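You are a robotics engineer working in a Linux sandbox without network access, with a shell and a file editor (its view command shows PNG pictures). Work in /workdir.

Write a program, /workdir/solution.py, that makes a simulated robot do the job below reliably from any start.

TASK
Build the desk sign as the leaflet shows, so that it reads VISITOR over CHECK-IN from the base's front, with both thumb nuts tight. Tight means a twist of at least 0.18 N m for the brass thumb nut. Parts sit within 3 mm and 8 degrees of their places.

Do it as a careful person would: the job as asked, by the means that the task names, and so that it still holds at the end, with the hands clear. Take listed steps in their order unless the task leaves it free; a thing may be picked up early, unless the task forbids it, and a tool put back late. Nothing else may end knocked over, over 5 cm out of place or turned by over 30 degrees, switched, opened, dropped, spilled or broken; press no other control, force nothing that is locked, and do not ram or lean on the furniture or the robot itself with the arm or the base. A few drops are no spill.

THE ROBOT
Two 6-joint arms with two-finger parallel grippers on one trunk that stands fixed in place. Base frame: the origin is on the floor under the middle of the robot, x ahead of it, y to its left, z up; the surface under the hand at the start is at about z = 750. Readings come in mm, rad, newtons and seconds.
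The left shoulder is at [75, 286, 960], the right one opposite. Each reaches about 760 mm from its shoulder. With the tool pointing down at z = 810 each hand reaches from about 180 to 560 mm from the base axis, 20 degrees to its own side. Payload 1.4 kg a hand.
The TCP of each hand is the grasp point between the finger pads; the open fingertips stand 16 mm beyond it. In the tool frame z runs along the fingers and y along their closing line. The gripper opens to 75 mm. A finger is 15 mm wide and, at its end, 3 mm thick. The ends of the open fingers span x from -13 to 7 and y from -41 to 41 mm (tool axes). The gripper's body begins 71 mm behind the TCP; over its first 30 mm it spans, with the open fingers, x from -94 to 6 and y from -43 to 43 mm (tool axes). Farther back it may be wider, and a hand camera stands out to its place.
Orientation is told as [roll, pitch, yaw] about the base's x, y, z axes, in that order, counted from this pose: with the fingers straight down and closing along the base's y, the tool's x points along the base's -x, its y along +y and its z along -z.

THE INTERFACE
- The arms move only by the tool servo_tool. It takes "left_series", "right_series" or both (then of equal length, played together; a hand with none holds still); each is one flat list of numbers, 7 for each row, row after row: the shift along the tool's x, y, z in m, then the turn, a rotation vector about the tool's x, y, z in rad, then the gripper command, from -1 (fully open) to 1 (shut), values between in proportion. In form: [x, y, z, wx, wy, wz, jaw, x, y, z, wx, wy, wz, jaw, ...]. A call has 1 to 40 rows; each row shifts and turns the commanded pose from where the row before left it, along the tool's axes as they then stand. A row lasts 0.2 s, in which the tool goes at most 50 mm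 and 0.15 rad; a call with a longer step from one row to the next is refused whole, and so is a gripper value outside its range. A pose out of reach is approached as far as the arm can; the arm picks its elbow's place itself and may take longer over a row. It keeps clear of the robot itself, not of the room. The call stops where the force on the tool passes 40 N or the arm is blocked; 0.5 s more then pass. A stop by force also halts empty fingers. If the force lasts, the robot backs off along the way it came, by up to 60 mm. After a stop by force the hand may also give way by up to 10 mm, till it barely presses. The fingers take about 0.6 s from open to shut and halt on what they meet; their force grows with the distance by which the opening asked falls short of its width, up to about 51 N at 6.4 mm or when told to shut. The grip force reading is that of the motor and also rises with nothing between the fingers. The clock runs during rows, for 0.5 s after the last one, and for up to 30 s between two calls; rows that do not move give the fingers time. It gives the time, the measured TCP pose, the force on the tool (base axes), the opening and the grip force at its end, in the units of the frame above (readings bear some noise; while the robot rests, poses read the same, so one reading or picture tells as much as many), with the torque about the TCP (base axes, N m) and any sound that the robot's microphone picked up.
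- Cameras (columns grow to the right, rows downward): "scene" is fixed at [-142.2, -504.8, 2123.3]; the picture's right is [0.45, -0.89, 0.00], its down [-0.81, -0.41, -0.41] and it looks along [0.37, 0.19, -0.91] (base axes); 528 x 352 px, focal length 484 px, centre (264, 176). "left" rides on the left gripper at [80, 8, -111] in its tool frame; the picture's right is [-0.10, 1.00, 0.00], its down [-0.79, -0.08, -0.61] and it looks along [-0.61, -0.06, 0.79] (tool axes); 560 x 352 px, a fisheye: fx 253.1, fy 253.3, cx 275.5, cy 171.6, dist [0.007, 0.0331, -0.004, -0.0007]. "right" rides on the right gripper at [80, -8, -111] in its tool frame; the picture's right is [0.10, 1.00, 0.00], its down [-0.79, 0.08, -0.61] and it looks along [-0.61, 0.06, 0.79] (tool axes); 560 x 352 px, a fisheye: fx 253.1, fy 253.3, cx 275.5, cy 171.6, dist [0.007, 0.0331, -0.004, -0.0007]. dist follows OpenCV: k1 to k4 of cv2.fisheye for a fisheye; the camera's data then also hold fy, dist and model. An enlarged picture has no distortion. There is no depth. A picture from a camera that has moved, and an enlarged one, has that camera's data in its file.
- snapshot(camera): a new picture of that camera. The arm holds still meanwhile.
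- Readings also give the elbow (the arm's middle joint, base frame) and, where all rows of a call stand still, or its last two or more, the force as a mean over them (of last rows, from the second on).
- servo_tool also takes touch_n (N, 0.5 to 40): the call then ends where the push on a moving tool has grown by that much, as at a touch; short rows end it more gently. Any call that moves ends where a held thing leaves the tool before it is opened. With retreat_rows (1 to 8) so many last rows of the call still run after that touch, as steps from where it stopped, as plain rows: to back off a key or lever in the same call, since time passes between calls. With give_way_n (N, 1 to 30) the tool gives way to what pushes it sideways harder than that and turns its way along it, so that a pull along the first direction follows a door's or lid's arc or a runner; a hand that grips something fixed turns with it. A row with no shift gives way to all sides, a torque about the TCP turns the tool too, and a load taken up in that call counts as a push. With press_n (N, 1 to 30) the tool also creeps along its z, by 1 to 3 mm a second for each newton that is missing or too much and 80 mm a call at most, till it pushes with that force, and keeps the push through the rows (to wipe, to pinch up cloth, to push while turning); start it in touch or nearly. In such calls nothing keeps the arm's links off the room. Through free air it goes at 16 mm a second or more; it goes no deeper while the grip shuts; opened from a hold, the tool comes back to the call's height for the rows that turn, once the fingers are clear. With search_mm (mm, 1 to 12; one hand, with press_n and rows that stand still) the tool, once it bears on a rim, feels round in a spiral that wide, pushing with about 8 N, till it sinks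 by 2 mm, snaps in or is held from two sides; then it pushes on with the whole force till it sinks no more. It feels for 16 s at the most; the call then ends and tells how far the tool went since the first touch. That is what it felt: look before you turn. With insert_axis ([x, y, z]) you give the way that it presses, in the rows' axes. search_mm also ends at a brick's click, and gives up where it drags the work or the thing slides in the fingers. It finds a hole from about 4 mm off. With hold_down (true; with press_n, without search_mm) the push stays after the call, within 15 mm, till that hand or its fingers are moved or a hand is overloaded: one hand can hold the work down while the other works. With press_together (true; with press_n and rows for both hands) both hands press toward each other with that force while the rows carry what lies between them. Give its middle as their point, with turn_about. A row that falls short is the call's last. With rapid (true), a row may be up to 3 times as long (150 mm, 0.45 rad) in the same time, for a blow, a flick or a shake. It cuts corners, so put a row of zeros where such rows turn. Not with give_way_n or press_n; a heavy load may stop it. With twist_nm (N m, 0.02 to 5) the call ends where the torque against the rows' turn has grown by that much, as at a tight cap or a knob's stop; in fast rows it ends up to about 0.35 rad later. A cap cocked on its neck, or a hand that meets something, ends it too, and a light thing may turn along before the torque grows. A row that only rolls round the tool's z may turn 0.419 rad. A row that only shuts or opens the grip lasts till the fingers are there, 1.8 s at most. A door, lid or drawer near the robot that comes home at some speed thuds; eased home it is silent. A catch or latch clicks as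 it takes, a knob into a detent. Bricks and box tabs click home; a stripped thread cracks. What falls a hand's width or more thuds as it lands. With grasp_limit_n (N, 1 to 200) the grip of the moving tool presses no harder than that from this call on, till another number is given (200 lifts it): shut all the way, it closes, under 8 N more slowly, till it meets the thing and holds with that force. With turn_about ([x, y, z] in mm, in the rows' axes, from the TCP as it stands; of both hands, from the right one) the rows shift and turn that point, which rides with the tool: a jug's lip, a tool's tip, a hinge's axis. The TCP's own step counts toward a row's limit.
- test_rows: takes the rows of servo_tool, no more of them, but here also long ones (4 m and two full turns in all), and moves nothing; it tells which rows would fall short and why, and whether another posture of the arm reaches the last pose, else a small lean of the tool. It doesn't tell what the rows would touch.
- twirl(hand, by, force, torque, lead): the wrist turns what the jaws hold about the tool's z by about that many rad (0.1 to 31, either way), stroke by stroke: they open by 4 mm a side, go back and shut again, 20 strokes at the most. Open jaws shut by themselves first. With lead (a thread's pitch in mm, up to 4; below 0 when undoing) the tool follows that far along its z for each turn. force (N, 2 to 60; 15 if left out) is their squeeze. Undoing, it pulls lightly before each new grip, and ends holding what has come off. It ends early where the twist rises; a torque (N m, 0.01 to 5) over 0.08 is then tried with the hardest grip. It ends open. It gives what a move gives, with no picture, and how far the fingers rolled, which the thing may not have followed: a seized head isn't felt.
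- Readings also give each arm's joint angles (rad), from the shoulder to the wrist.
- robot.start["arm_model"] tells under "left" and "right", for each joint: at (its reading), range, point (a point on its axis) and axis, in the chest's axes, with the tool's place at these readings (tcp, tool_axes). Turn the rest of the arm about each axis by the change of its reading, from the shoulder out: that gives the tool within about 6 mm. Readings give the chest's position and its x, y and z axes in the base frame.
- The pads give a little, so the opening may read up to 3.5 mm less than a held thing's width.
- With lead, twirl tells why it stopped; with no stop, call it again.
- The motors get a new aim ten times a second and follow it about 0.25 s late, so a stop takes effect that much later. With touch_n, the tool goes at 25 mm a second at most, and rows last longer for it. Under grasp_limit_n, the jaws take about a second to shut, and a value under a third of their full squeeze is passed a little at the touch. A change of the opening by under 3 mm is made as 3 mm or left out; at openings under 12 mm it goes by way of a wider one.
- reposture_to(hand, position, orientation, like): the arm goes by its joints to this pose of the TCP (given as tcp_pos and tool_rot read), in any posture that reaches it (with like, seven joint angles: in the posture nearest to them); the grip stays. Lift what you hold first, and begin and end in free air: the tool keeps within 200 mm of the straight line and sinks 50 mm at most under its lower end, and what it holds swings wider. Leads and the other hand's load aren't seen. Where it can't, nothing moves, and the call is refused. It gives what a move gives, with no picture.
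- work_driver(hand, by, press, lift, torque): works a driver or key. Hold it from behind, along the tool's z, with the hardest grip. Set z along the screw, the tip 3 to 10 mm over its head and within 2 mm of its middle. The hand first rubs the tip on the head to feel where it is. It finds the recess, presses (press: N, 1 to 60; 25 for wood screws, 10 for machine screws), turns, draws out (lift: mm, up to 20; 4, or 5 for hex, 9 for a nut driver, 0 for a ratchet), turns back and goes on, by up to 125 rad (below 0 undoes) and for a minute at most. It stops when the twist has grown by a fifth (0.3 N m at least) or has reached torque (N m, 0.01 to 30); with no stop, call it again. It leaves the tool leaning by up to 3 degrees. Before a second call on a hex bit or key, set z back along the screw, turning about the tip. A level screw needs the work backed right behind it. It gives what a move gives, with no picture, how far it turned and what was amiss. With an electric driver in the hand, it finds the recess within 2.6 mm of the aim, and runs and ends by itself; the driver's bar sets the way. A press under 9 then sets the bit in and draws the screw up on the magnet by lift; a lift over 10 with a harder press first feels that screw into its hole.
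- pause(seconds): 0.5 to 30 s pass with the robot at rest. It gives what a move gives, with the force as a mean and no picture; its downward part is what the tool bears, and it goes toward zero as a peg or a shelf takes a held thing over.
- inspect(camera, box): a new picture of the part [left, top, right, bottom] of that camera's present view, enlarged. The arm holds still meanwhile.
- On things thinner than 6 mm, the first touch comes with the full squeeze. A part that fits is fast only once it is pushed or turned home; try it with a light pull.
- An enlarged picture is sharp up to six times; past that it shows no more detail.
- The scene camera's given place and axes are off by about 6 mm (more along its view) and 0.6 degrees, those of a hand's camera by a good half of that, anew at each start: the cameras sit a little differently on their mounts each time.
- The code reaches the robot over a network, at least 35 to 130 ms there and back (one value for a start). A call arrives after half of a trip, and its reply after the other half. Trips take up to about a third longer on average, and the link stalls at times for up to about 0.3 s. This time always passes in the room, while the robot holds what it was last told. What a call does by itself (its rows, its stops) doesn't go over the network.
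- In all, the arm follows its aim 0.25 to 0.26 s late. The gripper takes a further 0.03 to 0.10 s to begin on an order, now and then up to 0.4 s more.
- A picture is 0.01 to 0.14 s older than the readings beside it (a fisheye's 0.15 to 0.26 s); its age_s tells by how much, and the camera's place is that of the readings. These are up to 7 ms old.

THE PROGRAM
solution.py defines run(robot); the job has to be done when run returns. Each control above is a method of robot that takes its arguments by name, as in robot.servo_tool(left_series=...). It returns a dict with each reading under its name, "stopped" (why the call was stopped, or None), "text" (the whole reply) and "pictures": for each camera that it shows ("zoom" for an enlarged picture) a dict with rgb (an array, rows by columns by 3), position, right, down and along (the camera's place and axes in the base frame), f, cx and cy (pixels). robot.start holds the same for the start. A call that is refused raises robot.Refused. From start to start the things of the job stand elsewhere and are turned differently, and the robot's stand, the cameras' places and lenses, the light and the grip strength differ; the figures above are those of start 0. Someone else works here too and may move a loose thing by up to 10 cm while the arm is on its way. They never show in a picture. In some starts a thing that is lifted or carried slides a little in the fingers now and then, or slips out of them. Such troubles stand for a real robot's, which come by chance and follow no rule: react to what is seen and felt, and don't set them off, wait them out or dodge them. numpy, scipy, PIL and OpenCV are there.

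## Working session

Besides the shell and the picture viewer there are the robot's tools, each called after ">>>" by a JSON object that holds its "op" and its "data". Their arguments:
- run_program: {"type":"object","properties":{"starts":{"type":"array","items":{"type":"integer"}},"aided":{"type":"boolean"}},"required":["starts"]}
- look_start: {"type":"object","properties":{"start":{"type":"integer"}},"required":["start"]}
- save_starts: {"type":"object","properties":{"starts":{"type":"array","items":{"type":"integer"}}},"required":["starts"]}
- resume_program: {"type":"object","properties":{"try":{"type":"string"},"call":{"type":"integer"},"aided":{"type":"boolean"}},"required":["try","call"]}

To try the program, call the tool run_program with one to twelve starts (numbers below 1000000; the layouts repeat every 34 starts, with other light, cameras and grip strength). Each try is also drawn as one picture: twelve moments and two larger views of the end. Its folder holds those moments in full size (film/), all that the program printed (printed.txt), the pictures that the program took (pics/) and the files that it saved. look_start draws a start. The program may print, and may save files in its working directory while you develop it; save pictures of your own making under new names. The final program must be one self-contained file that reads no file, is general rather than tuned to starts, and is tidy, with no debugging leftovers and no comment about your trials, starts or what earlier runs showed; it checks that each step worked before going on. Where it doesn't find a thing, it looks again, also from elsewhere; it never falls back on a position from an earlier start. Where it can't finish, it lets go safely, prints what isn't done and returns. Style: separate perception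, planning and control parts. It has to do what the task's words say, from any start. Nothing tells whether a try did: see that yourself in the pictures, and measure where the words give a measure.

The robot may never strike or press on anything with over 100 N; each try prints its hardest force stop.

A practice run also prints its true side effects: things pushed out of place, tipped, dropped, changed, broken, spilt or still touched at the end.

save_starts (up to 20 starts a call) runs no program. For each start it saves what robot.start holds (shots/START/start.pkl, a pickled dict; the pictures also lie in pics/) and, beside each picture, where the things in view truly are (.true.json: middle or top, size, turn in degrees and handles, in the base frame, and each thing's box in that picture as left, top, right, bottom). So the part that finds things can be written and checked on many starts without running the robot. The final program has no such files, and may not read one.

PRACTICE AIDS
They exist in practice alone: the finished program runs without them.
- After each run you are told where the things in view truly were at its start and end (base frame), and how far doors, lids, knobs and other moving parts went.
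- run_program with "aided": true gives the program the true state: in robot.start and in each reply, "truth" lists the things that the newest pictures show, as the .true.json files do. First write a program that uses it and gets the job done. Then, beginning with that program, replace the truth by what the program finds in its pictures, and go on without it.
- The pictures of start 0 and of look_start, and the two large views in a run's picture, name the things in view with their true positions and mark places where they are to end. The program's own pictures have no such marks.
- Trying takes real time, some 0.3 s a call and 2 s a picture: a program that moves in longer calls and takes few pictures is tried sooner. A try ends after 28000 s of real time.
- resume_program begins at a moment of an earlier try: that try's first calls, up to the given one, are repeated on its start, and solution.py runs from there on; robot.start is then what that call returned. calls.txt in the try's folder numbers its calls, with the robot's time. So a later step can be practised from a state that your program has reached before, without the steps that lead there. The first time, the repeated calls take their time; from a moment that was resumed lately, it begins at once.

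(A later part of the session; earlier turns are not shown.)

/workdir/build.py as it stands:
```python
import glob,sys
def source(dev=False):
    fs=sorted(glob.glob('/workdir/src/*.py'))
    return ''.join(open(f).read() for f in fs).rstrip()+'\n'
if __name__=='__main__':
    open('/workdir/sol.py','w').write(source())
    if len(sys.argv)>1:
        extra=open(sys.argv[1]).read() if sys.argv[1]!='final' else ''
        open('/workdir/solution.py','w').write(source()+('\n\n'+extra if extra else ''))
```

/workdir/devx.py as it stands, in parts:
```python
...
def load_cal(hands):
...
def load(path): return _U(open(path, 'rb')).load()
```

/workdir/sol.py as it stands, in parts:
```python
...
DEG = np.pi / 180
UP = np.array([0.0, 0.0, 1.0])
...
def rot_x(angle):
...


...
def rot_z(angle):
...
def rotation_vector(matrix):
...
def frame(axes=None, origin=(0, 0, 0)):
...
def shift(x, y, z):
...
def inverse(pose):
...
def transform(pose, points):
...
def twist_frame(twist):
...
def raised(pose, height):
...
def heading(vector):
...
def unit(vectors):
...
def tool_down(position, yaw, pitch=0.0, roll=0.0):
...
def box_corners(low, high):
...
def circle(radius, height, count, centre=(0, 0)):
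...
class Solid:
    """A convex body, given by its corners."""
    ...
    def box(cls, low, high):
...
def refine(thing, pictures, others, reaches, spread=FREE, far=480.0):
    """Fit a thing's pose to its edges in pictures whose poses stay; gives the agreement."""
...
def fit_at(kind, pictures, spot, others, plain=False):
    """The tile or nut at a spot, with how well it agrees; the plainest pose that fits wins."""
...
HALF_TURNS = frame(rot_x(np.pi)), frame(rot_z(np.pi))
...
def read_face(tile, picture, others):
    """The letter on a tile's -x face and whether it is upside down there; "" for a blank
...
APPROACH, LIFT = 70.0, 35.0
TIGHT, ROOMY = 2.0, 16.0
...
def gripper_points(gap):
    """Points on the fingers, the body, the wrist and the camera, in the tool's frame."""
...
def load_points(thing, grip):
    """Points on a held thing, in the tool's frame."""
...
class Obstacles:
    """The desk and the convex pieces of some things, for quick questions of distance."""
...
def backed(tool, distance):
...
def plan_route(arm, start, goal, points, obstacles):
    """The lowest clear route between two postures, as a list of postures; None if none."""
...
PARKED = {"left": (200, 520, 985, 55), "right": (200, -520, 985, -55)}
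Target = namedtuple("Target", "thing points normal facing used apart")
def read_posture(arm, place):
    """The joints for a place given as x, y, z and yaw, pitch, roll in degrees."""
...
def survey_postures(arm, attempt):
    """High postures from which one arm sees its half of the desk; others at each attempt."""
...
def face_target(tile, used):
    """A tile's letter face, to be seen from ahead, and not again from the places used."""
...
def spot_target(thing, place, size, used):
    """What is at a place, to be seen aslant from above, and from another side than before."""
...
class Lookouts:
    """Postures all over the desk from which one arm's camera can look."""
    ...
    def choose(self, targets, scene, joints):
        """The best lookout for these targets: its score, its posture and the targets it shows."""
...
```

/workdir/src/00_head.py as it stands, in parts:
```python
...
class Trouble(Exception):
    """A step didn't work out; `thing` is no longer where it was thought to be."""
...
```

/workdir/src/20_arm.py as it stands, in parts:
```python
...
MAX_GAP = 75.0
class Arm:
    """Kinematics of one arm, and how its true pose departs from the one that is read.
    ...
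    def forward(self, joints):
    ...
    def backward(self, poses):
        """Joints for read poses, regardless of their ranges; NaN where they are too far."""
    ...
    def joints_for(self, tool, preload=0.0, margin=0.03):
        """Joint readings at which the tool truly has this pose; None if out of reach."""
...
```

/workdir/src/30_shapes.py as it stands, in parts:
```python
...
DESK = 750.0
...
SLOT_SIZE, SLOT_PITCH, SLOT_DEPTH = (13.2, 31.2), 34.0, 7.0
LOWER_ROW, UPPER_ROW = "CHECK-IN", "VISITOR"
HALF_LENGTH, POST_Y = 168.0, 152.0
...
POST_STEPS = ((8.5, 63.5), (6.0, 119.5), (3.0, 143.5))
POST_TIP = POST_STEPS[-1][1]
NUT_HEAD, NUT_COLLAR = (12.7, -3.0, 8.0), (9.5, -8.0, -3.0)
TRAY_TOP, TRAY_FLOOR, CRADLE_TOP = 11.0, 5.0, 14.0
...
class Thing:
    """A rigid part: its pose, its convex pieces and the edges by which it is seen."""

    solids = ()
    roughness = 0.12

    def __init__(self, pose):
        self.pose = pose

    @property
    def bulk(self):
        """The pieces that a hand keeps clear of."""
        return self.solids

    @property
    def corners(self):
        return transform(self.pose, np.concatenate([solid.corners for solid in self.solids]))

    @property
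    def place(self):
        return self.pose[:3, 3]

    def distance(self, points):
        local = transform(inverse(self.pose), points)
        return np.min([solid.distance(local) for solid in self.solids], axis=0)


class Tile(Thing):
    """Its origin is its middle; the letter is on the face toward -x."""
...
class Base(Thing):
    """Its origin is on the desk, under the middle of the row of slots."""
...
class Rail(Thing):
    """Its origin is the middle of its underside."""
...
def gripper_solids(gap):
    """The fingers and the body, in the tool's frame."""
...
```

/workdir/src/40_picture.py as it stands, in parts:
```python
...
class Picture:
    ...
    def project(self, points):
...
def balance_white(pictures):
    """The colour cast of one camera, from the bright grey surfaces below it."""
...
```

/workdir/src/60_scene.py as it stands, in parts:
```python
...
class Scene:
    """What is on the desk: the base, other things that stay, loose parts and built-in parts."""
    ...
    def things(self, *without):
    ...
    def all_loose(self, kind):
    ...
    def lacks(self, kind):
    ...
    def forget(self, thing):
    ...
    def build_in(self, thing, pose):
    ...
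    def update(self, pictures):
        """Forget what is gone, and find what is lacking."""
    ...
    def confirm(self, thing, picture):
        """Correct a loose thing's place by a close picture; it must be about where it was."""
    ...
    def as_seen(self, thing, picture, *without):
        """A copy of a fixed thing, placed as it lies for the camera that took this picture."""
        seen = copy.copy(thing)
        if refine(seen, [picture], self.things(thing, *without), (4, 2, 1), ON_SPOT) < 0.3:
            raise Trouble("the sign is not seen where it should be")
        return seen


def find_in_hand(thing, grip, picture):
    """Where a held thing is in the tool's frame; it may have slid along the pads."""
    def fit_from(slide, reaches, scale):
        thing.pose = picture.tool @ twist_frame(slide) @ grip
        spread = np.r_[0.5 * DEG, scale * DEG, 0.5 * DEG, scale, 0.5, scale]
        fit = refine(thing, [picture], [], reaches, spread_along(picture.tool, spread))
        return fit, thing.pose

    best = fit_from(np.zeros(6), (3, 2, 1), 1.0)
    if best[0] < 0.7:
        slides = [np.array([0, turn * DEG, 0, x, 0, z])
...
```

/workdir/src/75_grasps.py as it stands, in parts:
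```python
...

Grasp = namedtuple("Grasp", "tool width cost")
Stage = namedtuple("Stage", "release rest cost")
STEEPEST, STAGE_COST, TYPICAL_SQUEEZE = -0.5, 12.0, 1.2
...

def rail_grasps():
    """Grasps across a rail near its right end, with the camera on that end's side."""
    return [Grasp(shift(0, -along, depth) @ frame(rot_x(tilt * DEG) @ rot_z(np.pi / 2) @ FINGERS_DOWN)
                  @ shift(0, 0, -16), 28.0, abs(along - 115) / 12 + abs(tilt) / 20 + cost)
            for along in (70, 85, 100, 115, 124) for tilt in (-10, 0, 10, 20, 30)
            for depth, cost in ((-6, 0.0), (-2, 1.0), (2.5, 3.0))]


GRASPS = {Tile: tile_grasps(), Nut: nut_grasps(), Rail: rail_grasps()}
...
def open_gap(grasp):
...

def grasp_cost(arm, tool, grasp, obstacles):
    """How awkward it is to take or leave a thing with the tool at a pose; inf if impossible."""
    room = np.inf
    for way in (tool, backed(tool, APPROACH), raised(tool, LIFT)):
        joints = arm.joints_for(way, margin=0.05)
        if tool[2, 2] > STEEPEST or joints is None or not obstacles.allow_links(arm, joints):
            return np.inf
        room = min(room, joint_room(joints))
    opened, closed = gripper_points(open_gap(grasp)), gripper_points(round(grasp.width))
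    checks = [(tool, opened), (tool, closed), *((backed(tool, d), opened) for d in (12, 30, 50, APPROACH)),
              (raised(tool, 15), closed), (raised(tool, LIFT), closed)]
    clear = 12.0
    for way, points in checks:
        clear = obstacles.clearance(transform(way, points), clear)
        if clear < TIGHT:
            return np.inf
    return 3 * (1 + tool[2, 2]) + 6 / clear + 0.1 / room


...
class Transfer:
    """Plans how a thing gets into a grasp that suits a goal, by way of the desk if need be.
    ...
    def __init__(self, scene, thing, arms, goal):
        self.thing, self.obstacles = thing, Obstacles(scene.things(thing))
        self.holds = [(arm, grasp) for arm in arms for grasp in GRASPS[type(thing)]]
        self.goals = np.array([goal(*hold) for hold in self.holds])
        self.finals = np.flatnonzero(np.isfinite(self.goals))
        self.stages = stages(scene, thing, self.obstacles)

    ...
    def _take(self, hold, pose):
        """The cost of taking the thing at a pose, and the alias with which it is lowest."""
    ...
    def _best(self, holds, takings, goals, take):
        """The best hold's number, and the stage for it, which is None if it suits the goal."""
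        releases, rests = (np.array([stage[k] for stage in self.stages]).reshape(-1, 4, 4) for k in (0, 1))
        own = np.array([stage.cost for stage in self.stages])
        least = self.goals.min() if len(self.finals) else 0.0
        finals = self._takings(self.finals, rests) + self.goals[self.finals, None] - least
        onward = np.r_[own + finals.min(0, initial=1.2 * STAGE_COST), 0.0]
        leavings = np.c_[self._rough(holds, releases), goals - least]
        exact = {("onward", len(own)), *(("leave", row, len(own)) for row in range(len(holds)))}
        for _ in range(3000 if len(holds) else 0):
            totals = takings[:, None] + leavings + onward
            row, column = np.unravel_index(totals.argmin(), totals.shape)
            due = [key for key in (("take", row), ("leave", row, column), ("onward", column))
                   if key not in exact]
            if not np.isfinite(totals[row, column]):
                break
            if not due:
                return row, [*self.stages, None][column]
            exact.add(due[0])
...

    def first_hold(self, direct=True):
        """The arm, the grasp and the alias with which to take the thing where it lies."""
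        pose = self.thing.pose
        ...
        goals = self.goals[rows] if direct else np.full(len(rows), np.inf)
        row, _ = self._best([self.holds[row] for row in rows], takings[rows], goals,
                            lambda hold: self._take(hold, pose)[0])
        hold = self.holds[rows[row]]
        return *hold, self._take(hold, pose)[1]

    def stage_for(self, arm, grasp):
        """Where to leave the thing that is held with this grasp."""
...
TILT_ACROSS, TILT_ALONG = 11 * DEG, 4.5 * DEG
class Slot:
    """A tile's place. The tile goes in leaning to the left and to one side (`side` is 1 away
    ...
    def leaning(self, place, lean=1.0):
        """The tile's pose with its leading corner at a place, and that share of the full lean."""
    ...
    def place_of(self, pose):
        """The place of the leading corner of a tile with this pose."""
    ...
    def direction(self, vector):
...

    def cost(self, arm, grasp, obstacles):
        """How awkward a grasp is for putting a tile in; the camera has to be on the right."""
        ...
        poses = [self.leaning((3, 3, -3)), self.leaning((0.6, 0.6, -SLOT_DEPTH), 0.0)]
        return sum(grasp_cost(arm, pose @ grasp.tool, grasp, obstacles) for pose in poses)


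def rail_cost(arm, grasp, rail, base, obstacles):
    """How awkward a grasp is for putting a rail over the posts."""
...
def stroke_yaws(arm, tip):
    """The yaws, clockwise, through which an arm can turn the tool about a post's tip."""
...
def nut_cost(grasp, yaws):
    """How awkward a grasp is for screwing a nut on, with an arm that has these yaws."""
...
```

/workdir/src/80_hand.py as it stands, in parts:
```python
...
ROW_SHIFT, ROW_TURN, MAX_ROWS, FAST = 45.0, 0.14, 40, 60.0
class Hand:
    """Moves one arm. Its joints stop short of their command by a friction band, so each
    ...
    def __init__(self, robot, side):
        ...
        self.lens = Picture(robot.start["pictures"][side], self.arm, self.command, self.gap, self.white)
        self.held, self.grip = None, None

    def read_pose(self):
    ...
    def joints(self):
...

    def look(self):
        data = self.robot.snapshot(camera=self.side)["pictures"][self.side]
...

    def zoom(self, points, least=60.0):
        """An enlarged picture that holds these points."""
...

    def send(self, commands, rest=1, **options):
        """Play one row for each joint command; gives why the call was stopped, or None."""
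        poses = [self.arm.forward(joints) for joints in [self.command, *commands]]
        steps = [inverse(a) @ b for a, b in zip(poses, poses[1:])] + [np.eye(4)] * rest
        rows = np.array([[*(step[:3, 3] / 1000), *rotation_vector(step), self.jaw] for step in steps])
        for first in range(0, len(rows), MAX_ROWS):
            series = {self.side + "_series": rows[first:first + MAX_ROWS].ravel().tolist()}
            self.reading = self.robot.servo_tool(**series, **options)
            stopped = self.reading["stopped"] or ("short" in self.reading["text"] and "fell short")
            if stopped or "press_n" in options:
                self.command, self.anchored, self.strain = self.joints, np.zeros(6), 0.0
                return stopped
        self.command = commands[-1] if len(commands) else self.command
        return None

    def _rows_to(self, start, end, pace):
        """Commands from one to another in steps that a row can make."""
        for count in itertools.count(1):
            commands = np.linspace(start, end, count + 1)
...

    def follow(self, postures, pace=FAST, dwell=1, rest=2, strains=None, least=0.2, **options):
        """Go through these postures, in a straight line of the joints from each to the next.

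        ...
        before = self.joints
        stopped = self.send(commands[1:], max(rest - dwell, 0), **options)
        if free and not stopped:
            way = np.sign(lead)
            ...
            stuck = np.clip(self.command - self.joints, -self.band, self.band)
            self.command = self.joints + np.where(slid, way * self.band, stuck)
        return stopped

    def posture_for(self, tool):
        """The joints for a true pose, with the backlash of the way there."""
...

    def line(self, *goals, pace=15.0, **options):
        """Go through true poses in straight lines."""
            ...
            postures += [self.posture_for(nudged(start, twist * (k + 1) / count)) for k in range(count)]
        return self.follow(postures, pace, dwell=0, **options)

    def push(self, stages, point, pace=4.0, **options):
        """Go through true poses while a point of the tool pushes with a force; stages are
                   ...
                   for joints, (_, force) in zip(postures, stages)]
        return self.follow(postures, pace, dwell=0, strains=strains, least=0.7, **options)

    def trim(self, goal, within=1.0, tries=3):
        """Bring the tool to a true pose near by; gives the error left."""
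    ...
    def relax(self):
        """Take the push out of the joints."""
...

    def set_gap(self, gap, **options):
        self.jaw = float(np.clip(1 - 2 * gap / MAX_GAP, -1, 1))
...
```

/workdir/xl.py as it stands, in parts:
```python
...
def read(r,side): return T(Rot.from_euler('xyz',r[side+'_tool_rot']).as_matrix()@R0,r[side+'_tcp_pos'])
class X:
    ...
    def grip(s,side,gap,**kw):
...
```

```bash
cd /workdir; python - <<'E'
def sub(path, old, new, count=1):
    s=open(path).read(); assert old in s, (path, old); open(path,'w').write(s.replace(old,new,count))
p='src/80_hand.py'
s=open(p).read(); a=s.index('    def send('); b=s.index('    def _rows_to')
s=s[:a]+'''    def send(self, commands, rest=1, **options):
        """Play one row for each joint command, and some rows that stand still."""
        poses = [self.arm.forward(joints) for joints in [self.command, *commands]]
        steps = [inverse(a) @ b for a, b in zip(poses, poses[1:])] + [np.eye(4)] * rest
        rows = np.array([[*(step[:3, 3] / 1000), *rotation_vector(step), self.jaw] for step in steps])
        for first in range(0, len(rows), MAX_ROWS):
            series = {self.side + "_series": rows[first:first + MAX_ROWS].ravel().tolist()}
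            try:
                self.reading = self.robot.servo_tool(**series, **options)
                stopped = self.reading["stopped"] or ("short" in self.reading["text"] and "it fell short")
            except self.robot.Refused as refusal:
                stopped = refusal
            if stopped:
                self.command, self.anchored, self.strain = self.joints, np.zeros(6), 0.0
                raise Trouble(f"the {self.side} arm stopped: {stopped}")
        self.command = commands[-1] if len(commands) else self.command

'''+s[b:]
s=s.replace('''        stopped = self.send(commands[1:], max(rest - dwell, 0), **options)
        if free and not stopped:''','''        self.send(commands[1:], max(2 - dwell, 0))
        if free:''')
s=s.replace('''            self.command = self.joints + np.where(slid, way * self.band, stuck)
        return stopped
''','''            self.command = self.joints + np.where(slid, way * self.band, stuck)
''')
s=s.replace('def follow(self, postures, pace=FAST, dwell=1, rest=2, strains=None, least=0.2, **options):','def follow(self, postures, pace=FAST, dwell=1, strains=None, least=0.2):')
s=s.replace('def line(self, *goals, pace=15.0, **options):','def line(self, *goals, pace=15.0):').replace('        return self.follow(postures, pace, dwell=0, **options)','        self.follow(postures, pace, dwell=0)')
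s=s.replace('def push(self, stages, point, pace=4.0, **options):','def push(self, stages, point, pace=4.0):').replace('        return self.follow(postures, pace, dwell=0, strains=strains, least=0.7, **options)','        self.follow(postures, pace, dwell=0, strains=strains, least=0.7)')
s=s.replace('        self.held, self.grip = None, None\n','        self.held, self.grip, self.width = None, None, 0.0\n')
s=s.replace('''    def look(self):''','''    @property
    def twist(self):
        """The torque against a clockwise turn about the vertical, with the joints' friction."""
        return self.reading[self.side + "_moment"][2]

    @property
    def grasp(self):
        return Grasp(inverse(self.grip), self.width, 0.0)

    @property
    def holds(self):
        return self.held is not None and self.width - 4 < self.gap < self.width + 2.5

    def look(self):''')
a=s.index('    def set_gap')
s=s[:a]+'''    def anchor(self):
        """Move every joint a little, upward, to learn where its command is."""
        self.follow([self.joints - 0.03 * np.r_[np.sign(self.joints[0]), 1, 1, np.sign(self.joints[3:])]])

    def aim_gap(self, gap):
        """The fingers go to this gap during the next move."""
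        self.jaw = float(np.clip(1 - 2 * gap / MAX_GAP, -1, 1))

    def open(self, gap):
        self.aim_gap(gap)
        self.send([], rest=2)

    def shut(self, squeeze=200):
        self.aim_gap(0)
        self.send([], rest=2, grasp_limit_n=squeeze)

    def take(self, thing, grasp):
        """Shut on a thing; the pads centre it and turn it square to themselves."""
        self.shut()
        self.held, self.width = thing, grasp.width
        off = inverse(self.tool) @ thing.pose @ grasp.tool
        self.grip = twist_frame(np.r_[rotation_vector(off), off[:3, 3]] * (0, 1, 0, 1, 0, 1)) @ inverse(grasp.tool)
        if not self.holds:
            raise Trouble(f"{thing.name} is not between the fingers")
        thing.held = True

    def measure(self, *points):
        """Take a picture of the held thing, and of these points, and correct the grip by it."""
        thing = self.held
        if not self.holds:
            raise Trouble(f"{thing.name} is no longer between the fingers")
        thing.pose = self.tool @ self.grip
        picture = self.look() if isinstance(thing, Rail) else self.zoom(np.concatenate([thing.corners, *points]))
        self.grip = find_in_hand(thing, self.grip, picture)
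        return picture

    def release(self):
        """Open gently and draw the fingers back."""
        self.relax()
        self.open(max(self.gap, self.width) + 18)
        if self.held is not None:
            self.held.held = False
        self.held = None
        self.withdraw()

    def withdraw(self):
        """Go back along the fingers, or else upward, as far as the arm can."""
        tool = self.tool
        for goal in (backed(tool, APPROACH), raised(tool, 50), backed(tool, 30), raised(tool, 25)):
            if self.arm.joints_for(goal) is not None:
                return self.line(goal, pace=20)
'''
open(p,'w').write(s)

p='src/75_grasps.py'
sub(p,'''        row, _ = self._best([self.holds[row] for row in rows], takings[rows], goals,
                            lambda hold: self._take(hold, pose)[0])
        hold = self.holds[rows[row]]
        return *hold, self._take(hold, pose)[1]''','''        row, stage = self._best([self.holds[row] for row in rows], takings[rows], goals,
                                lambda hold: self._take(hold, pose)[0])
        hold = self.holds[rows[row]]
        return *hold, self._take(hold, pose)[1], stage''')
sub(p,'"""The arm, the grasp and the alias with which to take the thing where it lies."""','"""The arm, the grasp and the alias with which to take the thing, and its stage."""')

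p='src/60_scene.py'
sub(p,'''        return seen


def find_in_hand''','''        return seen

    def rise(self, thing, point, host, picture):
        """How far a point of a built-in part is seen over its place; inf if the part isn't there."""
        seen = copy.copy(thing)
        seen.pose = expected = self.as_seen(host, picture).pose @ inverse(host.pose) @ thing.pose
        lever = max(np.linalg.norm(point), 60.0)
        spread = np.r_[2.0 / lever, 1 * DEG, 0.5 / lever, 0.5, 0.5, 3.0]
        fit = refine(seen, [picture], self.things(thing), (6, 3, 1.5), spread)
        return (transform(seen.pose, point) - transform(expected, point))[2] if fit > 0.4 else np.inf


def find_in_hand''')
E
cat > src/85_skills.py <<'E'


# ======================================================================================
# Control: fitting the parts
# ======================================================================================

NO_FORCE = np.zeros(3)


class Seating:
    """Puts the held tile into a slot. Its leading corner goes in where there is room, is
    pushed into the slot's corner, and stays there while the tile is raised upright."""

    HIGH, OVER = (4.0, 7.0, 50.0), (3.2, 4.0)

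    def __init__(self, hand, slot, scene):
        self.hand, self.slot, self.scene, self.host = hand, slot, scene, slot.host

    def tool(self, place, lean=1.0):
        return self.slot.leaning(place, lean) @ inverse(self.hand.grip)

    def felt(self):
        return self.slot.place_of(self.hand.tool @ self.hand.grip)

    def push(self, *stages, pace=4.0):
        """Stages are the leading corner's place, the lean, and the force toward the corner."""
        self.hand.push([(self.tool(place, lean), -self.slot.direction(force)) for place, lean, force in stages],
                       transform(self.hand.grip, self.slot.lead), pace)

    def measure(self):
        around = transform(self.host.pose, self.slot.rim + box_corners((-24, -60, 0), (24, 16, 0)))
        picture = self.hand.measure(around)
        self.slot.host = self.scene.as_seen(self.host, picture)
        return picture

    def touch_down(self):
        """Set the tile on the rim. A picture tells least along its line of sight, so the tile
        is taken to be where, on that line, it touches."""
        self.hand.line(self.tool((*self.OVER, 12)), pace=10)
        self.hand.line(self.tool((*self.OVER, 3)), pace=4)
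        self.hand.trim(self.tool((*self.OVER, 3)), 1.8, 1)
        self.push(((*self.OVER, -4.5), 1.0, NO_FORCE), pace=3)
        eye, pose = self.measure().eye, self.hand.held.pose
        poses = [shift(*step * unit(transform(pose, self.slot.lead) - eye)) @ pose
                 for step in np.arange(-5, 5, 0.1)]
        places = np.array([self.slot.place_of(pose) for pose in poses])
        depths = ((SLOT_SIZE - places[:, :2]) * np.tan([TILT_ACROSS, TILT_ALONG])).min(1)
        touching = places[:, 2] < -depths * np.all(places[:, :2] > 0, axis=1)
        if touching.any() and not touching[0]:
            self.hand.grip = inverse(self.hand.tool) @ poses[touching.argmax()]

    def slide_in(self):
        """Whether the tile goes down to the slot's floor."""
        corner = (0.4, 0.2, min(self.felt()[2], -1.8) - 0.3)
        self.push((corner, 1.0, (3, 3, 4)))
        if np.any(self.felt()[:2] > (1.6, 1.4)):
            self.push((corner, 1.0, (4.5, 4.5, 3)))
        if np.any(self.felt()[:2] < (-3, -4.5)):
            return False
        self.push(((0.7, 0.3, -4.5), 0.8, (2.3, 2.3, 4)), ((0.5, 0.3, -6), 0.55, (1.7, 1.7, 5.5)),
                  ((0.3, 0.2, -7), 0.3, (1.5, 1.5, 7)), pace=5)
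        if self.felt()[2] > -4.5:
            return False
        self.push(((0.5, 0.5, -7), 0.0, (0, 0, 5)), pace=6)
        return self.felt()[2] < -5.5

    def run(self):
        for _ in range(4):
            self.measure()
            obstacles = Obstacles(self.scene.things(self.hand.held))
            if not np.isfinite(self.slot.cost(self.hand.arm, self.hand.grasp, obstacles, 0.0)):
                break
            self.touch_down()
            if self.slide_in():
                return
            self.hand.relax()
            self.hand.line(raised(self.hand.tool, 18), pace=6)
            self.hand.line(self.tool(self.HIGH))
        raise Trouble("the tile doesn't go into its slot")


class Mounting:
    """Puts the held rail over the posts: at each step of theirs first the hole near the hand,
    then the far one, which is swung to and fro until it drops."""

    def __init__(self, hand, scene):
        self.hand, self.scene, self.base = hand, scene, scene.base

    def tool(self, near, far, offset=(0, 0), swing=0.0):
        """The tool's pose with the holes at these heights."""
        axes = rot_z(swing / (2 * POST_Y)) @ rot_x((far - near) / (2 * POST_Y))
        hole = frame(axes, (offset[0], offset[1] - POST_Y, near))
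        return self.base.pose @ hole @ shift(0, POST_Y, 0) @ inverse(self.hand.grip)

    def beside(self, height):
        return self.tool(POST_TIP + height, POST_TIP + height + 2, (-30, 0))

    def felt(self):
        """The heights of the near hole and of the far one."""
        holes = np.c_[Base.posts, (0, 0)]
        return transform(inverse(self.base.pose) @ self.hand.tool @ self.hand.grip, holes)[:, 2]

    def push(self, tools, force=NO_FORCE):
        self.hand.push([(tool, force) for tool in tools], transform(self.hand.grip, (0, -60, 0)), 3)

    def pass_step(self, level):
        """Whether both holes go over the step of the posts that ends at this height."""
        self.hand.line(self.tool(level + 5, level + 12), pace=8)
        self.hand.trim(self.tool(level + 5, level + 12))
        self.push([self.tool(level - 5, level + 7)])
        for radius in (1.5, 3.0):
            if self.felt()[0] > level - 2.5:
                self.push([self.tool(level - 5, level + 7, offset) for offset in [*circle(radius, 0, 8), (0, 0)]])
        if self.felt()[0] > level - 2.5:
            return False
        self.push([self.tool(level - 6, level - 9)])
        for width in (9, 18):
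            self.push([self.tool(level - 6, level - 9, swing=swing) for swing in (width, -width, 0)])
            if self.felt()[1] < level - 4:
                return True
        return False

    def run(self):
        seat = self.hand.held.seat
        for _ in range(3):
            self.hand.line(self.beside(10))
            self.base = self.scene.as_seen(self.scene.base, self.hand.measure())
            if all(self.pass_step(top) for _, top in POST_STEPS[::-1] if top > seat):
                self.hand.line(self.tool(seat + 1, seat + 1), pace=6)
                self.push([self.tool(seat - 1, seat - 1)], -2 * UP)
                if np.all(self.felt() < seat + (2.5, 5)):
                    return
            self.hand.relax()
            self.hand.line(self.tool(POST_TIP + 12, POST_TIP + 14), pace=6)
        raise Trouble("the rail doesn't go over the posts")


class Screwing:
    """Starts a thumb nut on a post and screws it down, stroke by stroke."""

    GRIP_HEIGHT, OPEN, LIGHT_SQUEEZE = 9.0, 50.0, 14.0
    SEATING_TWIST, TIGHT_TWIST, TIGHTENING_LEAD = 0.08, 0.28, 2.6 * DEG

    def __init__(self, hand, post, scene):
        self.hand, self.post, self.scene = hand, post, scene
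        self.tip = transform(scene.base.pose, (*post, POST_TIP))
        self.yaws = stroke_yaws(hand.arm, self.tip)
        self.friction = []

    def carrying(self, height, yaw):
        """The tool's pose with the held nut's collar that high over the post's tip."""
        return tool_down(self.tip + (height - NUT_COLLAR[1]) * UP, yaw) @ shift(*-self.hand.grip[:3, 3])

    def gripping(self, yaw):
        return tool_down(self.tip + self.GRIP_HEIGHT * UP, yaw)

    def felt(self):
        """The held nut's collar from the post's tip."""
        return transform(self.hand.tool @ self.hand.grip, NUT_COLLAR[1] * UP) - self.tip

    def find_tip(self, picture):
        self.tip = transform(self.scene.as_seen(self.scene.base, picture).pose, (*self.post, POST_TIP))

    @property
    def shank(self):
        return self.tip + box_corners((-9, -9, -85), (9, 9, 0))

    def start(self):
        """Put the held nut on the post and give it its first turn."""
        hand, first = self.hand, self.yaws[0]
        for _ in range(4):
            hand.line(self.carrying(16, first))
            self.find_tip(hand.measure(self.shank))
            if not np.isfinite(nut_cost(hand.grasp, self.yaws)):
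                break
            hand.line(self.carrying(3, first), pace=4)
            hand.trim(self.carrying(3, first), 0.7, 4)
            hand.push([(self.carrying(-6, first), NO_FORCE)], hand.grip[:3, 3], 3)
            hand.push([(self.carrying(-9, first), -2 * UP)], hand.grip[:3, 3], 3)
            height = self.felt()[2] - 0.5
            hand.push([(self.carrying(height, yaw), -3 * UP) for yaw in self.yaws], hand.grip[:3, 3], FAST)
            if self.felt()[2] < -3 and np.linalg.norm(self.felt()[:2]) < 5:
                return
            hand.relax()
            hand.line(raised(hand.tool, 22), pace=6)
            hand.follow([hand.posture_for(self.carrying(22, yaw)) for yaw in self.yaws[::-1]], dwell=0)
        raise Trouble("the nut doesn't go on its post")

    def regrip(self, yaw, squeeze):
        """Let the nut go, turn to a yaw and grip it there."""
        hand = self.hand
        hand.relax()
        hand.open(self.OPEN)
        yaws = np.linspace(self.yaw, yaw, int(abs(yaw - self.yaw) / (8 * DEG)) + 2)
        hand.follow([hand.posture_for(self.gripping(yaw)) for yaw in yaws], dwell=0)
        hand.shut(squeeze)
        if abs(hand.gap - 2 * NUT_HEAD[0]) > 4:
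            raise Trouble("the nut is not on its post")

    @property
    def yaw(self):
        middle = self.yaws.mean()
        return middle + heading(rot_z(-middle) @ -self.hand.tool[:3, 0])

    def turn(self, yaws):
        self.hand.push([(self.gripping(yaw), -UP) for yaw in yaws], np.zeros(3), FAST)

    def run_down(self):
        """One stroke with a grip that slips at a light twist; whether the nut met the rail."""
        self.regrip(self.yaws[0], self.LIGHT_SQUEEZE)
        for part in np.array_split(self.yaws[1:], 3):
            self.turn(part)
            if len(self.friction) >= 3 and self.hand.twist > np.median(self.friction) + self.SEATING_TWIST:
                return True
            self.friction.append(self.hand.twist)
        return False

    def tighten(self):
        """Whether the nut stands against the full twist. The wrist's command leads it by a
        fixed angle, which bounds the twist."""
        self.regrip(self.yaws[len(self.yaws) // 3], 200)
        start, stands = self.yaw, 0
        while stands < 2 and start - self.yaw < 50 * DEG:
            before = self.yaw
            self.turn([before - self.TIGHTENING_LEAD])
            firm = self.hand.twist > np.median(self.friction) + self.TIGHT_TWIST
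            stands += firm or before - self.yaw < 0.2 * DEG
        return stands == 2 and firm

    def finish(self):
        for stroke in range(30):
            if (self.run_down() or stroke > 13) and self.tighten():
                return
        raise Trouble("the nut doesn't get tight")
E
cat > src/90_worker.py <<'E'


# ======================================================================================
# Control: both hands at the desk
# ======================================================================================

class Worker:
    """Looks around and moves things. One hand works at a time; the other is parked."""

    def __init__(self, robot):
        self.hands = {side: Hand(robot, side) for side in ("right", "left")}
        self.arms = [hand.arm for hand in self.hands.values()]
        self.active, self.scene, self.lookouts = self.hands["right"], None, {}
        self.handled, self.surveys = None, 0

    def park(self, hand):
        self._go(hand, read_posture(hand.arm, PARKED[hand.side]))

    def _go(self, hand, posture):
        points, route = gripper_points(round(max(hand.gap, (1 - hand.jaw) / 2 * MAX_GAP))), [posture]
        if hand.held is not None:
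            points = np.r_[points, load_points(hand.held, hand.grip)]
        if self.scene is not None:
            route = plan_route(hand.arm, hand.joints, posture, points, Obstacles(self.scene.things(hand.held)))
        if route is None:
            raise Trouble(f"the {hand.side} arm finds no way")
        hand.follow(route, 0.6 * FAST if isinstance(hand.held, Rail) else FAST)

    def travel(self, hand, posture):
        if hand is not self.active:
            self.park(self.active)
            self.active = hand
        self._go(hand, posture)

    def reach(self, hand, tool):
        self.travel(hand, hand.posture_for(tool))

    def survey(self):
        """Pictures of the whole desk, by arm."""
        pictures = {hand.arm: [] for hand in self.hands.values()}
        for hand in (self.hands["left"], self.hands["right"]):
            hand.aim_gap(MAX_GAP)
            for posture in survey_postures(hand.arm, self.surveys):
                self.travel(hand, posture)
                pictures[hand.arm].append(hand.look())
        self.surveys += 1
        return pictures

    def get_bearings(self):
        """Find all things, and with their help the arms' errors."""
        surveys = self.survey()
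        for hand in self.hands.values():
            hand.arm.errors = Arm.TYPICAL.copy()
            hand.white = balance_white(surveys[hand.arm])
            for picture in surveys[hand.arm]:
                picture.white = hand.white
                picture.update()
        self.scene = Scene(surveys)
        for hand in self.hands.values():
            hand.lens.update()
            self.lookouts[hand] = Lookouts(hand.arm, hand.lens, self.scene.base)

    def look_at(self, targets):
        """Go where most of the targets can be seen; gives the hand and the targets in view."""
        def choice(hand):
            score, posture, shown = self.lookouts[hand].choose(targets, self.scene, hand.joints)
            return score - 2 * (hand is not self.active), hand, posture, shown

        _, hand, posture, shown = max(map(choice, self.hands.values()), key=lambda found: found[0])
        if shown:
            hand.aim_gap(MAX_GAP)
            self.travel(hand, posture)
        return hand, shown

    def look_around(self, thing, place, count, size=None):
        """Pictures of a place from several sides; with a size, enlarged ones of that much."""
        pictures = []
        for _ in range(count):
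            hand, shown = self.look_at([spot_target(thing, place, 6.0, [p.eye for p in pictures])])
            if shown:
                pictures.append(hand.zoom(place + box_corners([-size] * 3, [size] * 3)) if size else hand.look())
        return pictures

    def search(self, kind, place=None):
        """Look for lacking things of a kind around a place, and then everywhere."""
        if place is not None and kind is not Rail:
            self.scene.update(self.look_around(None, np.r_[place[:2], DESK + 30], 5))
        if self.scene.lacks(kind):
            self.scene.update(sum(self.survey().values(), []))

    def study(self, thing):
        """Find out from close pictures how a tile or nut lies; gives the thing as found."""
        pictures = self.look_around(thing, thing.place, 3, thing.radius + 6)
        fit, found = fit_at(type(thing), pictures, thing.place, self.scene.things(thing))
        if fit < 0.5:
            raise Trouble(f"{thing.name} can't be made out", thing)
        self.scene.forget(thing)
        self.scene.loose.append(found)
        return found

    def read_letters(self, tiles):
        """Read the letters of these tiles, as far as their faces can be seen."""
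        used = {tile: [] for tile in tiles}
        while True:
            targets = [face_target(t, used[t]) for t in tiles if t.letter is None and len(used[t]) < 4]
            hand, shown = self.look_at(targets) if targets else (None, [])
            if not shown:
                return
            for tile, *_ in shown:
                picture = hand.zoom(tile.corners)
                used[tile].append(picture.eye)
                letter, upside_down = read_face(tile, picture, self.scene.things(tile))
                if letter == "" or (letter and upside_down):
                    tile.pose = tile.pose @ HALF_TURNS[letter == ""]
                tile.letter = letter or None

    def pick(self, hand, thing, grasp):
        hand.aim_gap(open_gap(grasp))
        self.reach(hand, backed(thing.pose @ grasp.tool, APPROACH))
        self.handled = thing
        self.scene.confirm(thing, hand.zoom(thing.corners, 90) if isinstance(thing, Nut) else hand.look())
        tool = thing.pose @ grasp.tool
        hand.line(backed(tool, 40), tool)
        hand.trim(tool, 1.2)
        hand.take(thing, grasp)
        hand.line(raised(hand.tool, LIFT))

    def set_down(self, hand, plan, stage=None):
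        """Leave the held thing on the desk."""
        thing = hand.held
        for _ in range(3):
            stage = stage or plan.stage_for(hand.arm, hand.grasp)
            self.reach(hand, raised(stage.release @ hand.grasp.tool, LIFT))
            hand.measure()
            tool = stage.release @ hand.grasp.tool
            if np.isfinite(grasp_cost(hand.arm, tool, hand.grasp, plan.obstacles, 0.0)):
                break
            stage = None
        else:
            raise Trouble(f"{thing.name} can't be set down")
        hand.line(raised(tool, 4), pace=10)
        hand.trim(raised(tool, 4), 1.5, 1)
        hand.push([(raised(tool, -2), NO_FORCE)], hand.grip[:3, 3], 3)
        thing.pose = stage.rest
        hand.release()
        self.handled = None

    def fetch(self, thing, goal, direct=True):
        """Take a thing up. Gives the hand if its grasp suits the goal; else the thing is left
        on the desk where it is easier to take, and None is given."""
        plan = Transfer(self.scene, thing, self.arms, goal)
        arm, grasp, alias, stage = plan.first_hold(direct)
        hand, thing.pose = self.hands[arm.side], thing.pose @ alias
        self.pick(hand, thing, grasp)
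        if stage is None:
            return hand
        self.set_down(hand, plan, stage)
        return None

    def free_hand(self):
        """After a trouble: put down what is still held, and get the hand clear."""
        hand, thing = self.active, self.active.held
        if hand.holds:
            hand.relax()
            hand.line(raised(hand.tool, 25), pace=6)
            hand.anchor()
            self.set_down(hand, Transfer(self.scene, thing, [], None))
            return
        if thing is not None:
            thing.pose = hand.tool @ hand.grip
        hand.release()
        hand.anchor()

    def recover(self, trouble):
        """Get the hand clear and find again what may have moved."""
        self.free_hand()
        suspects, self.handled = {trouble.thing, self.handled} - {None}, None
        for thing in suspects:
            self.scene.forget(thing)
            self.search(type(thing), thing.place)
E
cat > src/95_job.py <<'E'


# ======================================================================================
# The job
# ======================================================================================

class Job(Worker):
    """The leaflet's steps. Each is checked, and after a trouble it is taken up anew."""

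    def steps(self):
        def row(host, letters, name):
            return [(f"tile {letter} in slot {index + 1} of the {name} row",
                     functools.partial(self.put_tile, host, index)) for index, letter in enumerate(letters)]

        return [("finding the parts", self.get_bearings),
                *row(lambda: self.scene.base, LOWER_ROW, "lower"),
                ("the slotted rail", functools.partial(self.put_rail, True)),
                *row(lambda: self.built_rail(True), UPPER_ROW, "upper"),
                ("the top rail", functools.partial(self.put_rail, False)),
                *((f"the {name} thumb nut", functools.partial(self.put_nut, post))
                  for name, post in zip(("right", "left"), Base.posts))]

    def built_rail(self, slotted):
        return next(t for t in self.scene.built if isinstance(t, Rail) and t.slotted == slotted)

    def tile_with(self, letter, goal):
        """A loose tile with this letter; tiles that can't be read where they lie are moved."""
        def effort(tile):
            return np.linalg.norm(tile.place - self.scene.base.place)

        for _ in range(6):
            if not any(tile.letter == letter for tile in self.scene.all_loose(Tile)):
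                self.read_letters(self.scene.all_loose(Tile))
            found, unread = ([t for t in self.scene.all_loose(Tile) if t.letter == k] for k in (letter, None))
            if found:
                return min(found, key=effort)
            if unread:
                tile = self.study(min(unread, key=effort))
                self.read_letters([tile])
                if tile.letter is None:
                    self.fetch(tile, goal, direct=False)
            elif self.scene.lacks(Tile):
                self.search(Tile)
            else:
                for tile in self.scene.all_loose(Tile):
                    tile.letter = None
        raise Trouble(f"no tile {letter} is found")

    def put_tile(self, find_host, index):
        host, hand = find_host(), self.hands["right"]
        slots = [Slot(host, index, side) for side in (-1, 1)]
        obstacles = Obstacles([t for t in self.scene.things() if t not in self.scene.all_loose(Tile)])

        @functools.lru_cache(maxsize=None)
        def costs(grasp):
            return [slot.cost(hand.arm, grasp, obstacles) for slot in slots]

        def goal(arm, grasp):
            return min(costs(grasp)) if arm is hand.arm else np.inf

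        tile = self.tile_with(host.row[index], goal)
        if not any(self.fetch(tile, goal) for _ in range(5)):
            raise Trouble("the tile doesn't get into a suitable grasp", tile)
        seating = Seating(hand, min(slots, key=lambda s: s.cost(hand.arm, hand.grasp, obstacles, 0.0)), self.scene)
        self.reach(hand, seating.tool(Seating.HIGH))
        seating.run()
        self.scene.build_in(tile, Slot(host, index).seat)
        hand.release()
        picture = hand.zoom(transform(tile.pose, box_corners((-20, -50, -24), (20, 18, 24))))
        if abs(self.scene.rise(tile, np.zeros(3), host, picture)) > 3:
            raise Trouble("the tile doesn't sit in its slot")
        self.handled = None

    def put_rail(self, slotted):
        hand, base = self.hands["right"], self.scene.base
        if not any(rail.slotted == slotted for rail in self.scene.all_loose(Rail)):
            self.search(Rail)
            raise Trouble("a rail is not found")
        rail = next(rail for rail in self.scene.all_loose(Rail) if rail.slotted == slotted)
        obstacles = Obstacles(self.scene.things(rail))

        def goal(arm, grasp):
            return rail_cost(arm, grasp, rail, base, obstacles) if arm is hand.arm else np.inf

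        if not any(self.fetch(rail, goal) for _ in range(3)):
            raise Trouble("the rail doesn't get into a suitable grasp", rail)
        mounting = Mounting(hand, self.scene)
        self.reach(hand, mounting.beside(30))
        mounting.run()
        self.scene.build_in(rail, base.pose @ shift(0, 0, rail.seat))
        hand.release()
        for post in Base.posts:
            if abs(self.rise_at(rail, np.array([*post, rail.height]), post)) > 2.5:
                raise Trouble("the rail doesn't sit on its seat")
        self.handled = None

    def rise_at(self, thing, point, post):
        """How far a point of a part on a post lies over its place."""
        base = self.scene.base
        points = transform(base.pose, box_corners((-20, -20, 10), (20, 20, 130)) + (*post, 0))
        ahead = transform(thing.pose, point) - 22 * base.pose[:3, 0]
        hand, _ = self.look_at([Target(thing, ahead[None], -base.pose[:3, 0], (0.35, 1.0), [], 0.0)])
        return self.scene.rise(thing, point, base, hand.zoom(points))

    def put_nut(self, post):
        base = self.scene.base
        tip = transform(base.pose, (*post, POST_TIP))
        yaws = {arm: stroke_yaws(arm, tip) for arm in self.arms}
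        if not self.scene.all_loose(Nut):
            self.search(Nut)
            raise Trouble("a thumb nut is not found")
        nut = min(self.scene.all_loose(Nut), key=lambda nut: np.linalg.norm(nut.place - tip))
        for _ in range(5):
            nut = self.study(nut)
            nut.pose = nut_frame(nut.pose)
            hand = self.fetch(nut, lambda arm, grasp: nut_cost(grasp, yaws[arm]))
            if hand:
                break
        else:
            raise Trouble("the nut doesn't get into a suitable grasp", nut)
        screwing = Screwing(hand, post, self.scene)
        self.reach(hand, screwing.carrying(30, screwing.yaws[0]))
        screwing.start()
        self.scene.build_in(nut, base.pose @ shift(*post, NUT_SEAT))
        hand.held = None
        screwing.finish()
        hand.release()
        if abs(self.rise_at(nut, np.zeros(3), post)) > 2.5:
            raise Trouble("the nut doesn't sit on the rail")
        self.handled = None

    def persist(self, step, tries=6):
        """Do a step; gives the last trouble if it can't be done."""
        troubles = []
        for _ in range(tries):
            try:
                if troubles and self.scene is not None:
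                    self.recover(troubles[-1])
                return step()
            except Trouble as trouble:
                troubles.append(trouble)
        return troubles[-1]

    def leave(self):
        """Let go of what is held and take both hands out of the way."""
        for hand in (self.active, *self.hands.values()):
            try:
                if hand.held is not None:
                    self.free_hand()
                self.park(hand)
            except Trouble as trouble:
                print(f"The {hand.side} hand stays where it is: {trouble}.")


def run(robot):
    job = Job(robot)
    steps = job.steps()
    for number, (_, step) in enumerate(steps):
        trouble = job.persist(step)
        if trouble is not None:
            print(f"Not done ({trouble}):", "; ".join(name for name, _ in steps[number:]))
            break
    else:
        print("The sign reads VISITOR over CHECK-IN, and both thumb nuts are tight.")
    job.leave()
E
python - <<'E'
def sub(path, old, new, count=1):
    s=open(path).read(); assert old in s, (path, old); open(path,'w').write(s.replace(old,new,count))
p='/workdir/src/75_grasps.py'
sub(p,'Grasp = namedtuple("Grasp", "tool width cost")\n','''class Grasp:
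    """The tool's pose in a thing's frame, the width between the pads, and how poor a hold it is."""

    def __init__(self, tool, width, cost):
        self.tool, self.width, self.cost = tool, width, cost


''')
sub(p,'def grasp_cost(arm, tool, grasp, obstacles):','def grasp_cost(arm, tool, grasp, obstacles, needed=TIGHT):')
sub(p,'''        if clear < TIGHT:
            return np.inf
    return 3 * (1 + tool[2, 2]) + 6 / clear + 0.1 / room''','''        if clear <= needed:
            return np.inf
    return 3 * (1 + tool[2, 2]) + 6 / clear + 0.1 / room''')
sub(p,'joints = arm.joints_for(way, margin=0.05)','joints = arm.joints_for(way, margin=0.02 + 0.015 * needed)')
sub(p,'def cost(self, arm, grasp, obstacles):','def cost(self, arm, grasp, obstacles, needed=TIGHT):')
sub(p,'grasp_cost(arm, pose @ grasp.tool, grasp, obstacles) for pose in poses','grasp_cost(arm, pose @ grasp.tool, grasp, obstacles, needed) for pose in poses')
sub(p,'''def rail_grasps():''','''def nut_frame(pose):
    """A nut's pose with its y level, so that the fingers can close along it."""
    axis = pose[:3, 2]
    level = unit(np.cross(UP, axis)) if abs(axis[2]) < 0.9999 else np.array([0.0, 1.0, 0.0])
    return frame(np.c_[np.cross(level, axis), level, axis], pose[:3, 3])


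def rail_grasps():''')
sub(p,"least = self.goals.min() if len(self.finals) else 0.0","least = self.goals[self.finals].min() if len(self.finals) else 0.0")
sub(p,"self.finals = np.flatnonzero(np.isfinite(self.goals))","self.finals = np.flatnonzero(np.isfinite(self.goals))")
sub('/workdir/src/30_shapes.py','NUT_HEAD, NUT_COLLAR = (12.7, -3.0, 8.0), (9.5, -8.0, -3.0)','NUT_HEAD, NUT_COLLAR, NUT_SEAT = (12.7, -3.0, 8.0), (9.5, -8.0, -3.0), 137.5')
E
cat > pl.py <<'E'
"""offline planner test on calibrated scenes"""
from off import *
import tr
class U(pickle.Unpickler):
    def find_class(s,m,n): return getattr(sol,n) if hasattr(sol,n) and m in('sol','__main__','solution') else super().find_class(m,n)
def scene_of(s):
    C=U(open(f'cal/cal{s}.pkl','rb')).load(); sc=Scene.__new__(Scene); sc.base=C['base']; sc.trays=C['trays']; sc.built=[]
    sc.loose=[Rail(r.pose,r.slotted) for r in C['rails']]+C['tiles']+C['nuts']
    sc.fixtures=[*sc.trays,C['leaflet'],C['stand'],*map(sc._cradle_under,sc.all_loose(Rail))]
    sc.extent=ConvexHull(np.concatenate([t.corners for t in [sc.base,*sc.trays,*sc.loose]])[:,:2]).equations
    return sc,C['arms']
def gs(g): 
    z=g.tool[:3,2]; return f"w{g.width:.0f} z{np.round(z,1)} tip{transform(g.tool,(0,0,16)).round()} c{g.cost:.1f}"
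if __name__=='__main__':
  for s in map(int,sys.argv[1:]):
    sc,arms=scene_of(s); R=arms['right']; print(s,sc.base.place)
    for host in (sc.base,[r for r in sc.all_loose(Rail) if r.slotted][0]):
        if host is not sc.base: sc.build_in(host,sc.base.pose@shift(0,0,63.5))
        for i in range(len(host.row)):
            ob=Obstacles([t for t in sc.things() if t not in sc.all_loose(Tile)]); t0=time.time()
            res=sorted([(Slot(host,i,side).cost(R,g,ob)+g.cost,side,round(np.arcsin(g.tool[1,2])/DEG),round(transform(g.tool,(0,0,16))[2])) for g in GRASPS[Tile] for side in (-1,1)])
            print('  ',i,round(time.time()-t0,1),[(round(r[0],1),*r[1:]) for r in res if r[0]<99][:6],sum(r[0]<99 for r in res))
            sc.built.append(Tile(Slot(host,i).seat))
E
python pl.py 0 1
```

```text
0 [ 312.36 -258.44  750.  ]
   0 0.3 [(3.2, 1, 40, 5), (3.3, -1, 40, 5), (3.3, 1, 40, -1), (3.4, -1, 40, -1), (3.7, 1, 40, 11), (3.8, -1, 40, 11)] 32
   1 0.3 [(2.2, 1, 30, 3), (2.2, -1, 30, 3), (2.6, 1, 30, 9), (2.6, -1, 30, 9), (3.0, 1, 30, -2), (3.1, -1, 30, -2)] 28
   2 0.3 [(2.5, -1, 20, 8), (2.5, 1, 20, 8), (2.5, -1, 20, 1), (2.6, 1, 20, 1), (2.6, 1, 30, 3), (2.6, -1, 30, 3)] 26
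   3 0.2 [(2.6, -1, 20, 1), (2.6, 1, 20, 1), (2.8, -1, 20, 8), (2.8, 1, 20, 8), (3.3, -1, 10, 7), (3.4, 1, 10, 7)] 12
   4 0.2 [(5.2, -1, 0, 14), (5.3, 1, 0, 14)] 2
   5 0.2 [(4.3, -1, 10, 15), (4.4, 1, 10, 15), (5.3, -1, 0, 14), (5.3, 1, 0, 14)] 4
   6 0.2 [(4.2, -1, 10, 15), (4.2, -1, 10, 7), (4.2, 1, 10, 15), (4.2, 1, 10, 7), (4.5, 1, 20, 15), (4.6, 1, 20, 8)] 10
   7 0.1 [(5.4, -1, 0, 14), (5.4, 1, 0, 14)] 2
   0 0.3 [(1.7, -1, 20, 1), (1.8, 1, 20, 1), (1.9, -1, 10, 0), (2.0, -1, 10, 7), (2.1, -1, 30, 3), (2.2, 1, 10, 0)] 56
   1 0.3 [(2.2, -1, 30, 3), (2.4, 1, 30, 3), (2.5, -1, 20, 8), (2.5, -1, 20, 1), (2.6, -1, 30, 9), (2.7, -1, 40, -1)] 42
   2 0.2 [(2.2, -1, 30, 3), (2.5, 1, 30, 3), (2.5, -1, 20, 8), (2.6, -1, 20, 1), (2.7, -1, 30, 9), (2.8, 1, 20, 8)] 34
   3 0.2 [(2.6, -1, 20, 8), (2.6, -1, 20, 1), (2.9, 1, 20, 1), (2.9, 1, 20, 8), (3.4, -1, 10, 7), (3.7, 1, 10, 7)] 20
   4 0.2 [(2.7, -1, 20, 8), (2.7, -1, 20, 1), (3.0, 1, 20, 1), (3.0, 1, 20, 8), (3.1, -1, 30, 3), (3.3, 1, 30, 3)] 28
   5 0.2 [(3.0, -1, 20, 8), (3.0, -1, 20, 1), (3.2, 1, 20, 1), (3.3, 1, 20, 8), (3.5, -1, 10, 7), (3.8, 1, 10, 7)] 16
   6 0.1 [(3.6, -1, 10, 7), (3.9, 1, 20, 1), (3.9, 1, 10, 7), (4.0, -1, 20, 1), (4.1, 1, 20, 8), (4.1, -1, 20, 8)] 12
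1 [ 414.74 -202.44  750.  ]
   0 0.2 [(3.1, -1, 40, 5), (3.2, 1, 40, 5), (3.3, -1, 40, -1), (3.3, 1, 40, -1), (3.6, -1, 40, 11), (3.7, 1, 40, 11)] 32
   1 0.2 [(2.1, -1, 30, 3), (2.2, 1, 30, 3), (2.5, -1, 30, 9), (2.7, 1, 30, 9), (2.9, -1, 30, -2), (3.1, 1, 30, -2)] 28
   2 0.2 [(2.4, -1, 20, 8), (2.5, -1, 20, 1), (2.5, -1, 30, 3), (2.6, 1, 30, 3), (2.7, 1, 20, 8), (2.7, 1, 20, 1)] 26
   3 0.2 [(2.5, -1, 20, 1), (2.7, 1, 20, 1), (2.7, -1, 20, 8), (3.0, 1, 20, 8), (3.3, -1, 10, 7), (3.7, 1, 10, 7)] 12
   4 0.2 [(5.2, -1, 0, 14), (5.9, 1, 0, 14)] 2
   5 0.2 [(4.2, -1, 10, 15), (4.6, 1, 10, 15), (5.2, -1, 0, 14), (5.7, 1, 0, 14)] 4
   6 0.2 [(3.9, -1, 20, 15), (4.0, -1, 10, 15), (4.0, -1, 10, 7), (4.1, -1, 20, 8), (4.3, 1, 10, 7), (4.3, 1, 20, 15)] 10
   7 0.2 [(5.2, -1, 0, 14), (5.6, 1, 0, 14)] 2
   0 0.2 [(1.7, -1, 20, 1), (2.0, -1, 10, 0), (2.0, -1, 30, 3), (2.1, -1, 10, 7), (2.2, -1, 20, 8), (2.4, 1, 30, 3)] 49
   1 0.2 [(2.2, -1, 30, 3), (2.5, -1, 20, 8), (2.6, -1, 20, 1), (2.6, -1, 30, 9), (2.6, -1, 40, -1), (2.6, 1, 30, 3)] 38
   2 0.2 [(2.2, -1, 30, 3), (2.5, -1, 20, 8), (2.6, -1, 20, 1), (2.6, -1, 30, 9), (2.8, 1, 30, 3), (3.1, -1, 30, -2)] 30
   3 0.2 [(2.6, -1, 20, 8), (2.6, -1, 20, 1), (3.4, -1, 10, 7), (3.7, 1, 20, 1), (3.8, -1, 20, 15), (4.1, -1, 10, 15)] 13
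   4 0.2 [(2.5, -1, 30, 3), (2.6, -1, 20, 8), (2.6, -1, 20, 1), (2.8, -1, 30, 9), (3.4, -1, 10, 7), (3.5, -1, 30, -2)] 23
   5 0.2 [(2.4, -1, 30, 3), (2.6, -1, 20, 8), (2.7, -1, 20, 1), (2.9, -1, 30, 9), (3.3, -1, 30, -2), (3.4, -1, 40, -1)] 21
   6 0.2 [(2.7, -1, 20, 8), (2.8, -1, 20, 1), (3.1, -1, 30, 3), (3.5, -1, 10, 7), (3.6, -1, 30, 9), (4.0, -1, 30, 9)] 17
```

```bash
cd /workdir; cat > e5.py <<'E'
exec(open('/workdir/devx.py').read())
def run(robot):
    H = {k: Hand(robot, k) for k in ('left', 'right')}; C = load_cal(H); R, L = H['right'], H['left']
    R.follow([R.arm.backward(tool_down((330, -230, 985), 90 * DEG, -40 * DEG))])
    for k, (yaw, gap) in enumerate(((0, 30), (-90, 30), (-45, 75))):
        L.aim_gap(gap); L.follow([L.posture_for(tool_down((330, 60, 900), yaw * DEG))])
        pts = transform(L.tool, gripper_points(gap)); p = R.zoom(pts)
        im = cv2.resize((255 * (p.rgb[..., ::-1] / 255.)**.5).astype('u1'), None, fx=1.5, fy=1.5, interpolation=cv2.INTER_CUBIC); raw = im.copy()
        *f, body, wrist = gripper_solids(gap)
        for s in [*f, body, Solid.box((7, -25, -150), (55, 25, -101)), Solid.box((55, -30, -150), (110, 30, -96))]:
            uv = (p.project(transform(L.tool, s.corners)) + .5) * 1.5
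            for i in range(8):
                for b in (1, 2, 4):
                    if not i & b: cv2.line(im, tuple(map(int, uv[i])), tuple(map(int, uv[i | b])), (0, 255, 0), 1)
        cv2.imwrite(f'side{k}.png', np.vstack([raw, im])); print(transform(inverse(L.tool), p.eye))
E
python build.py e5.py
```

```text
(no output)
```

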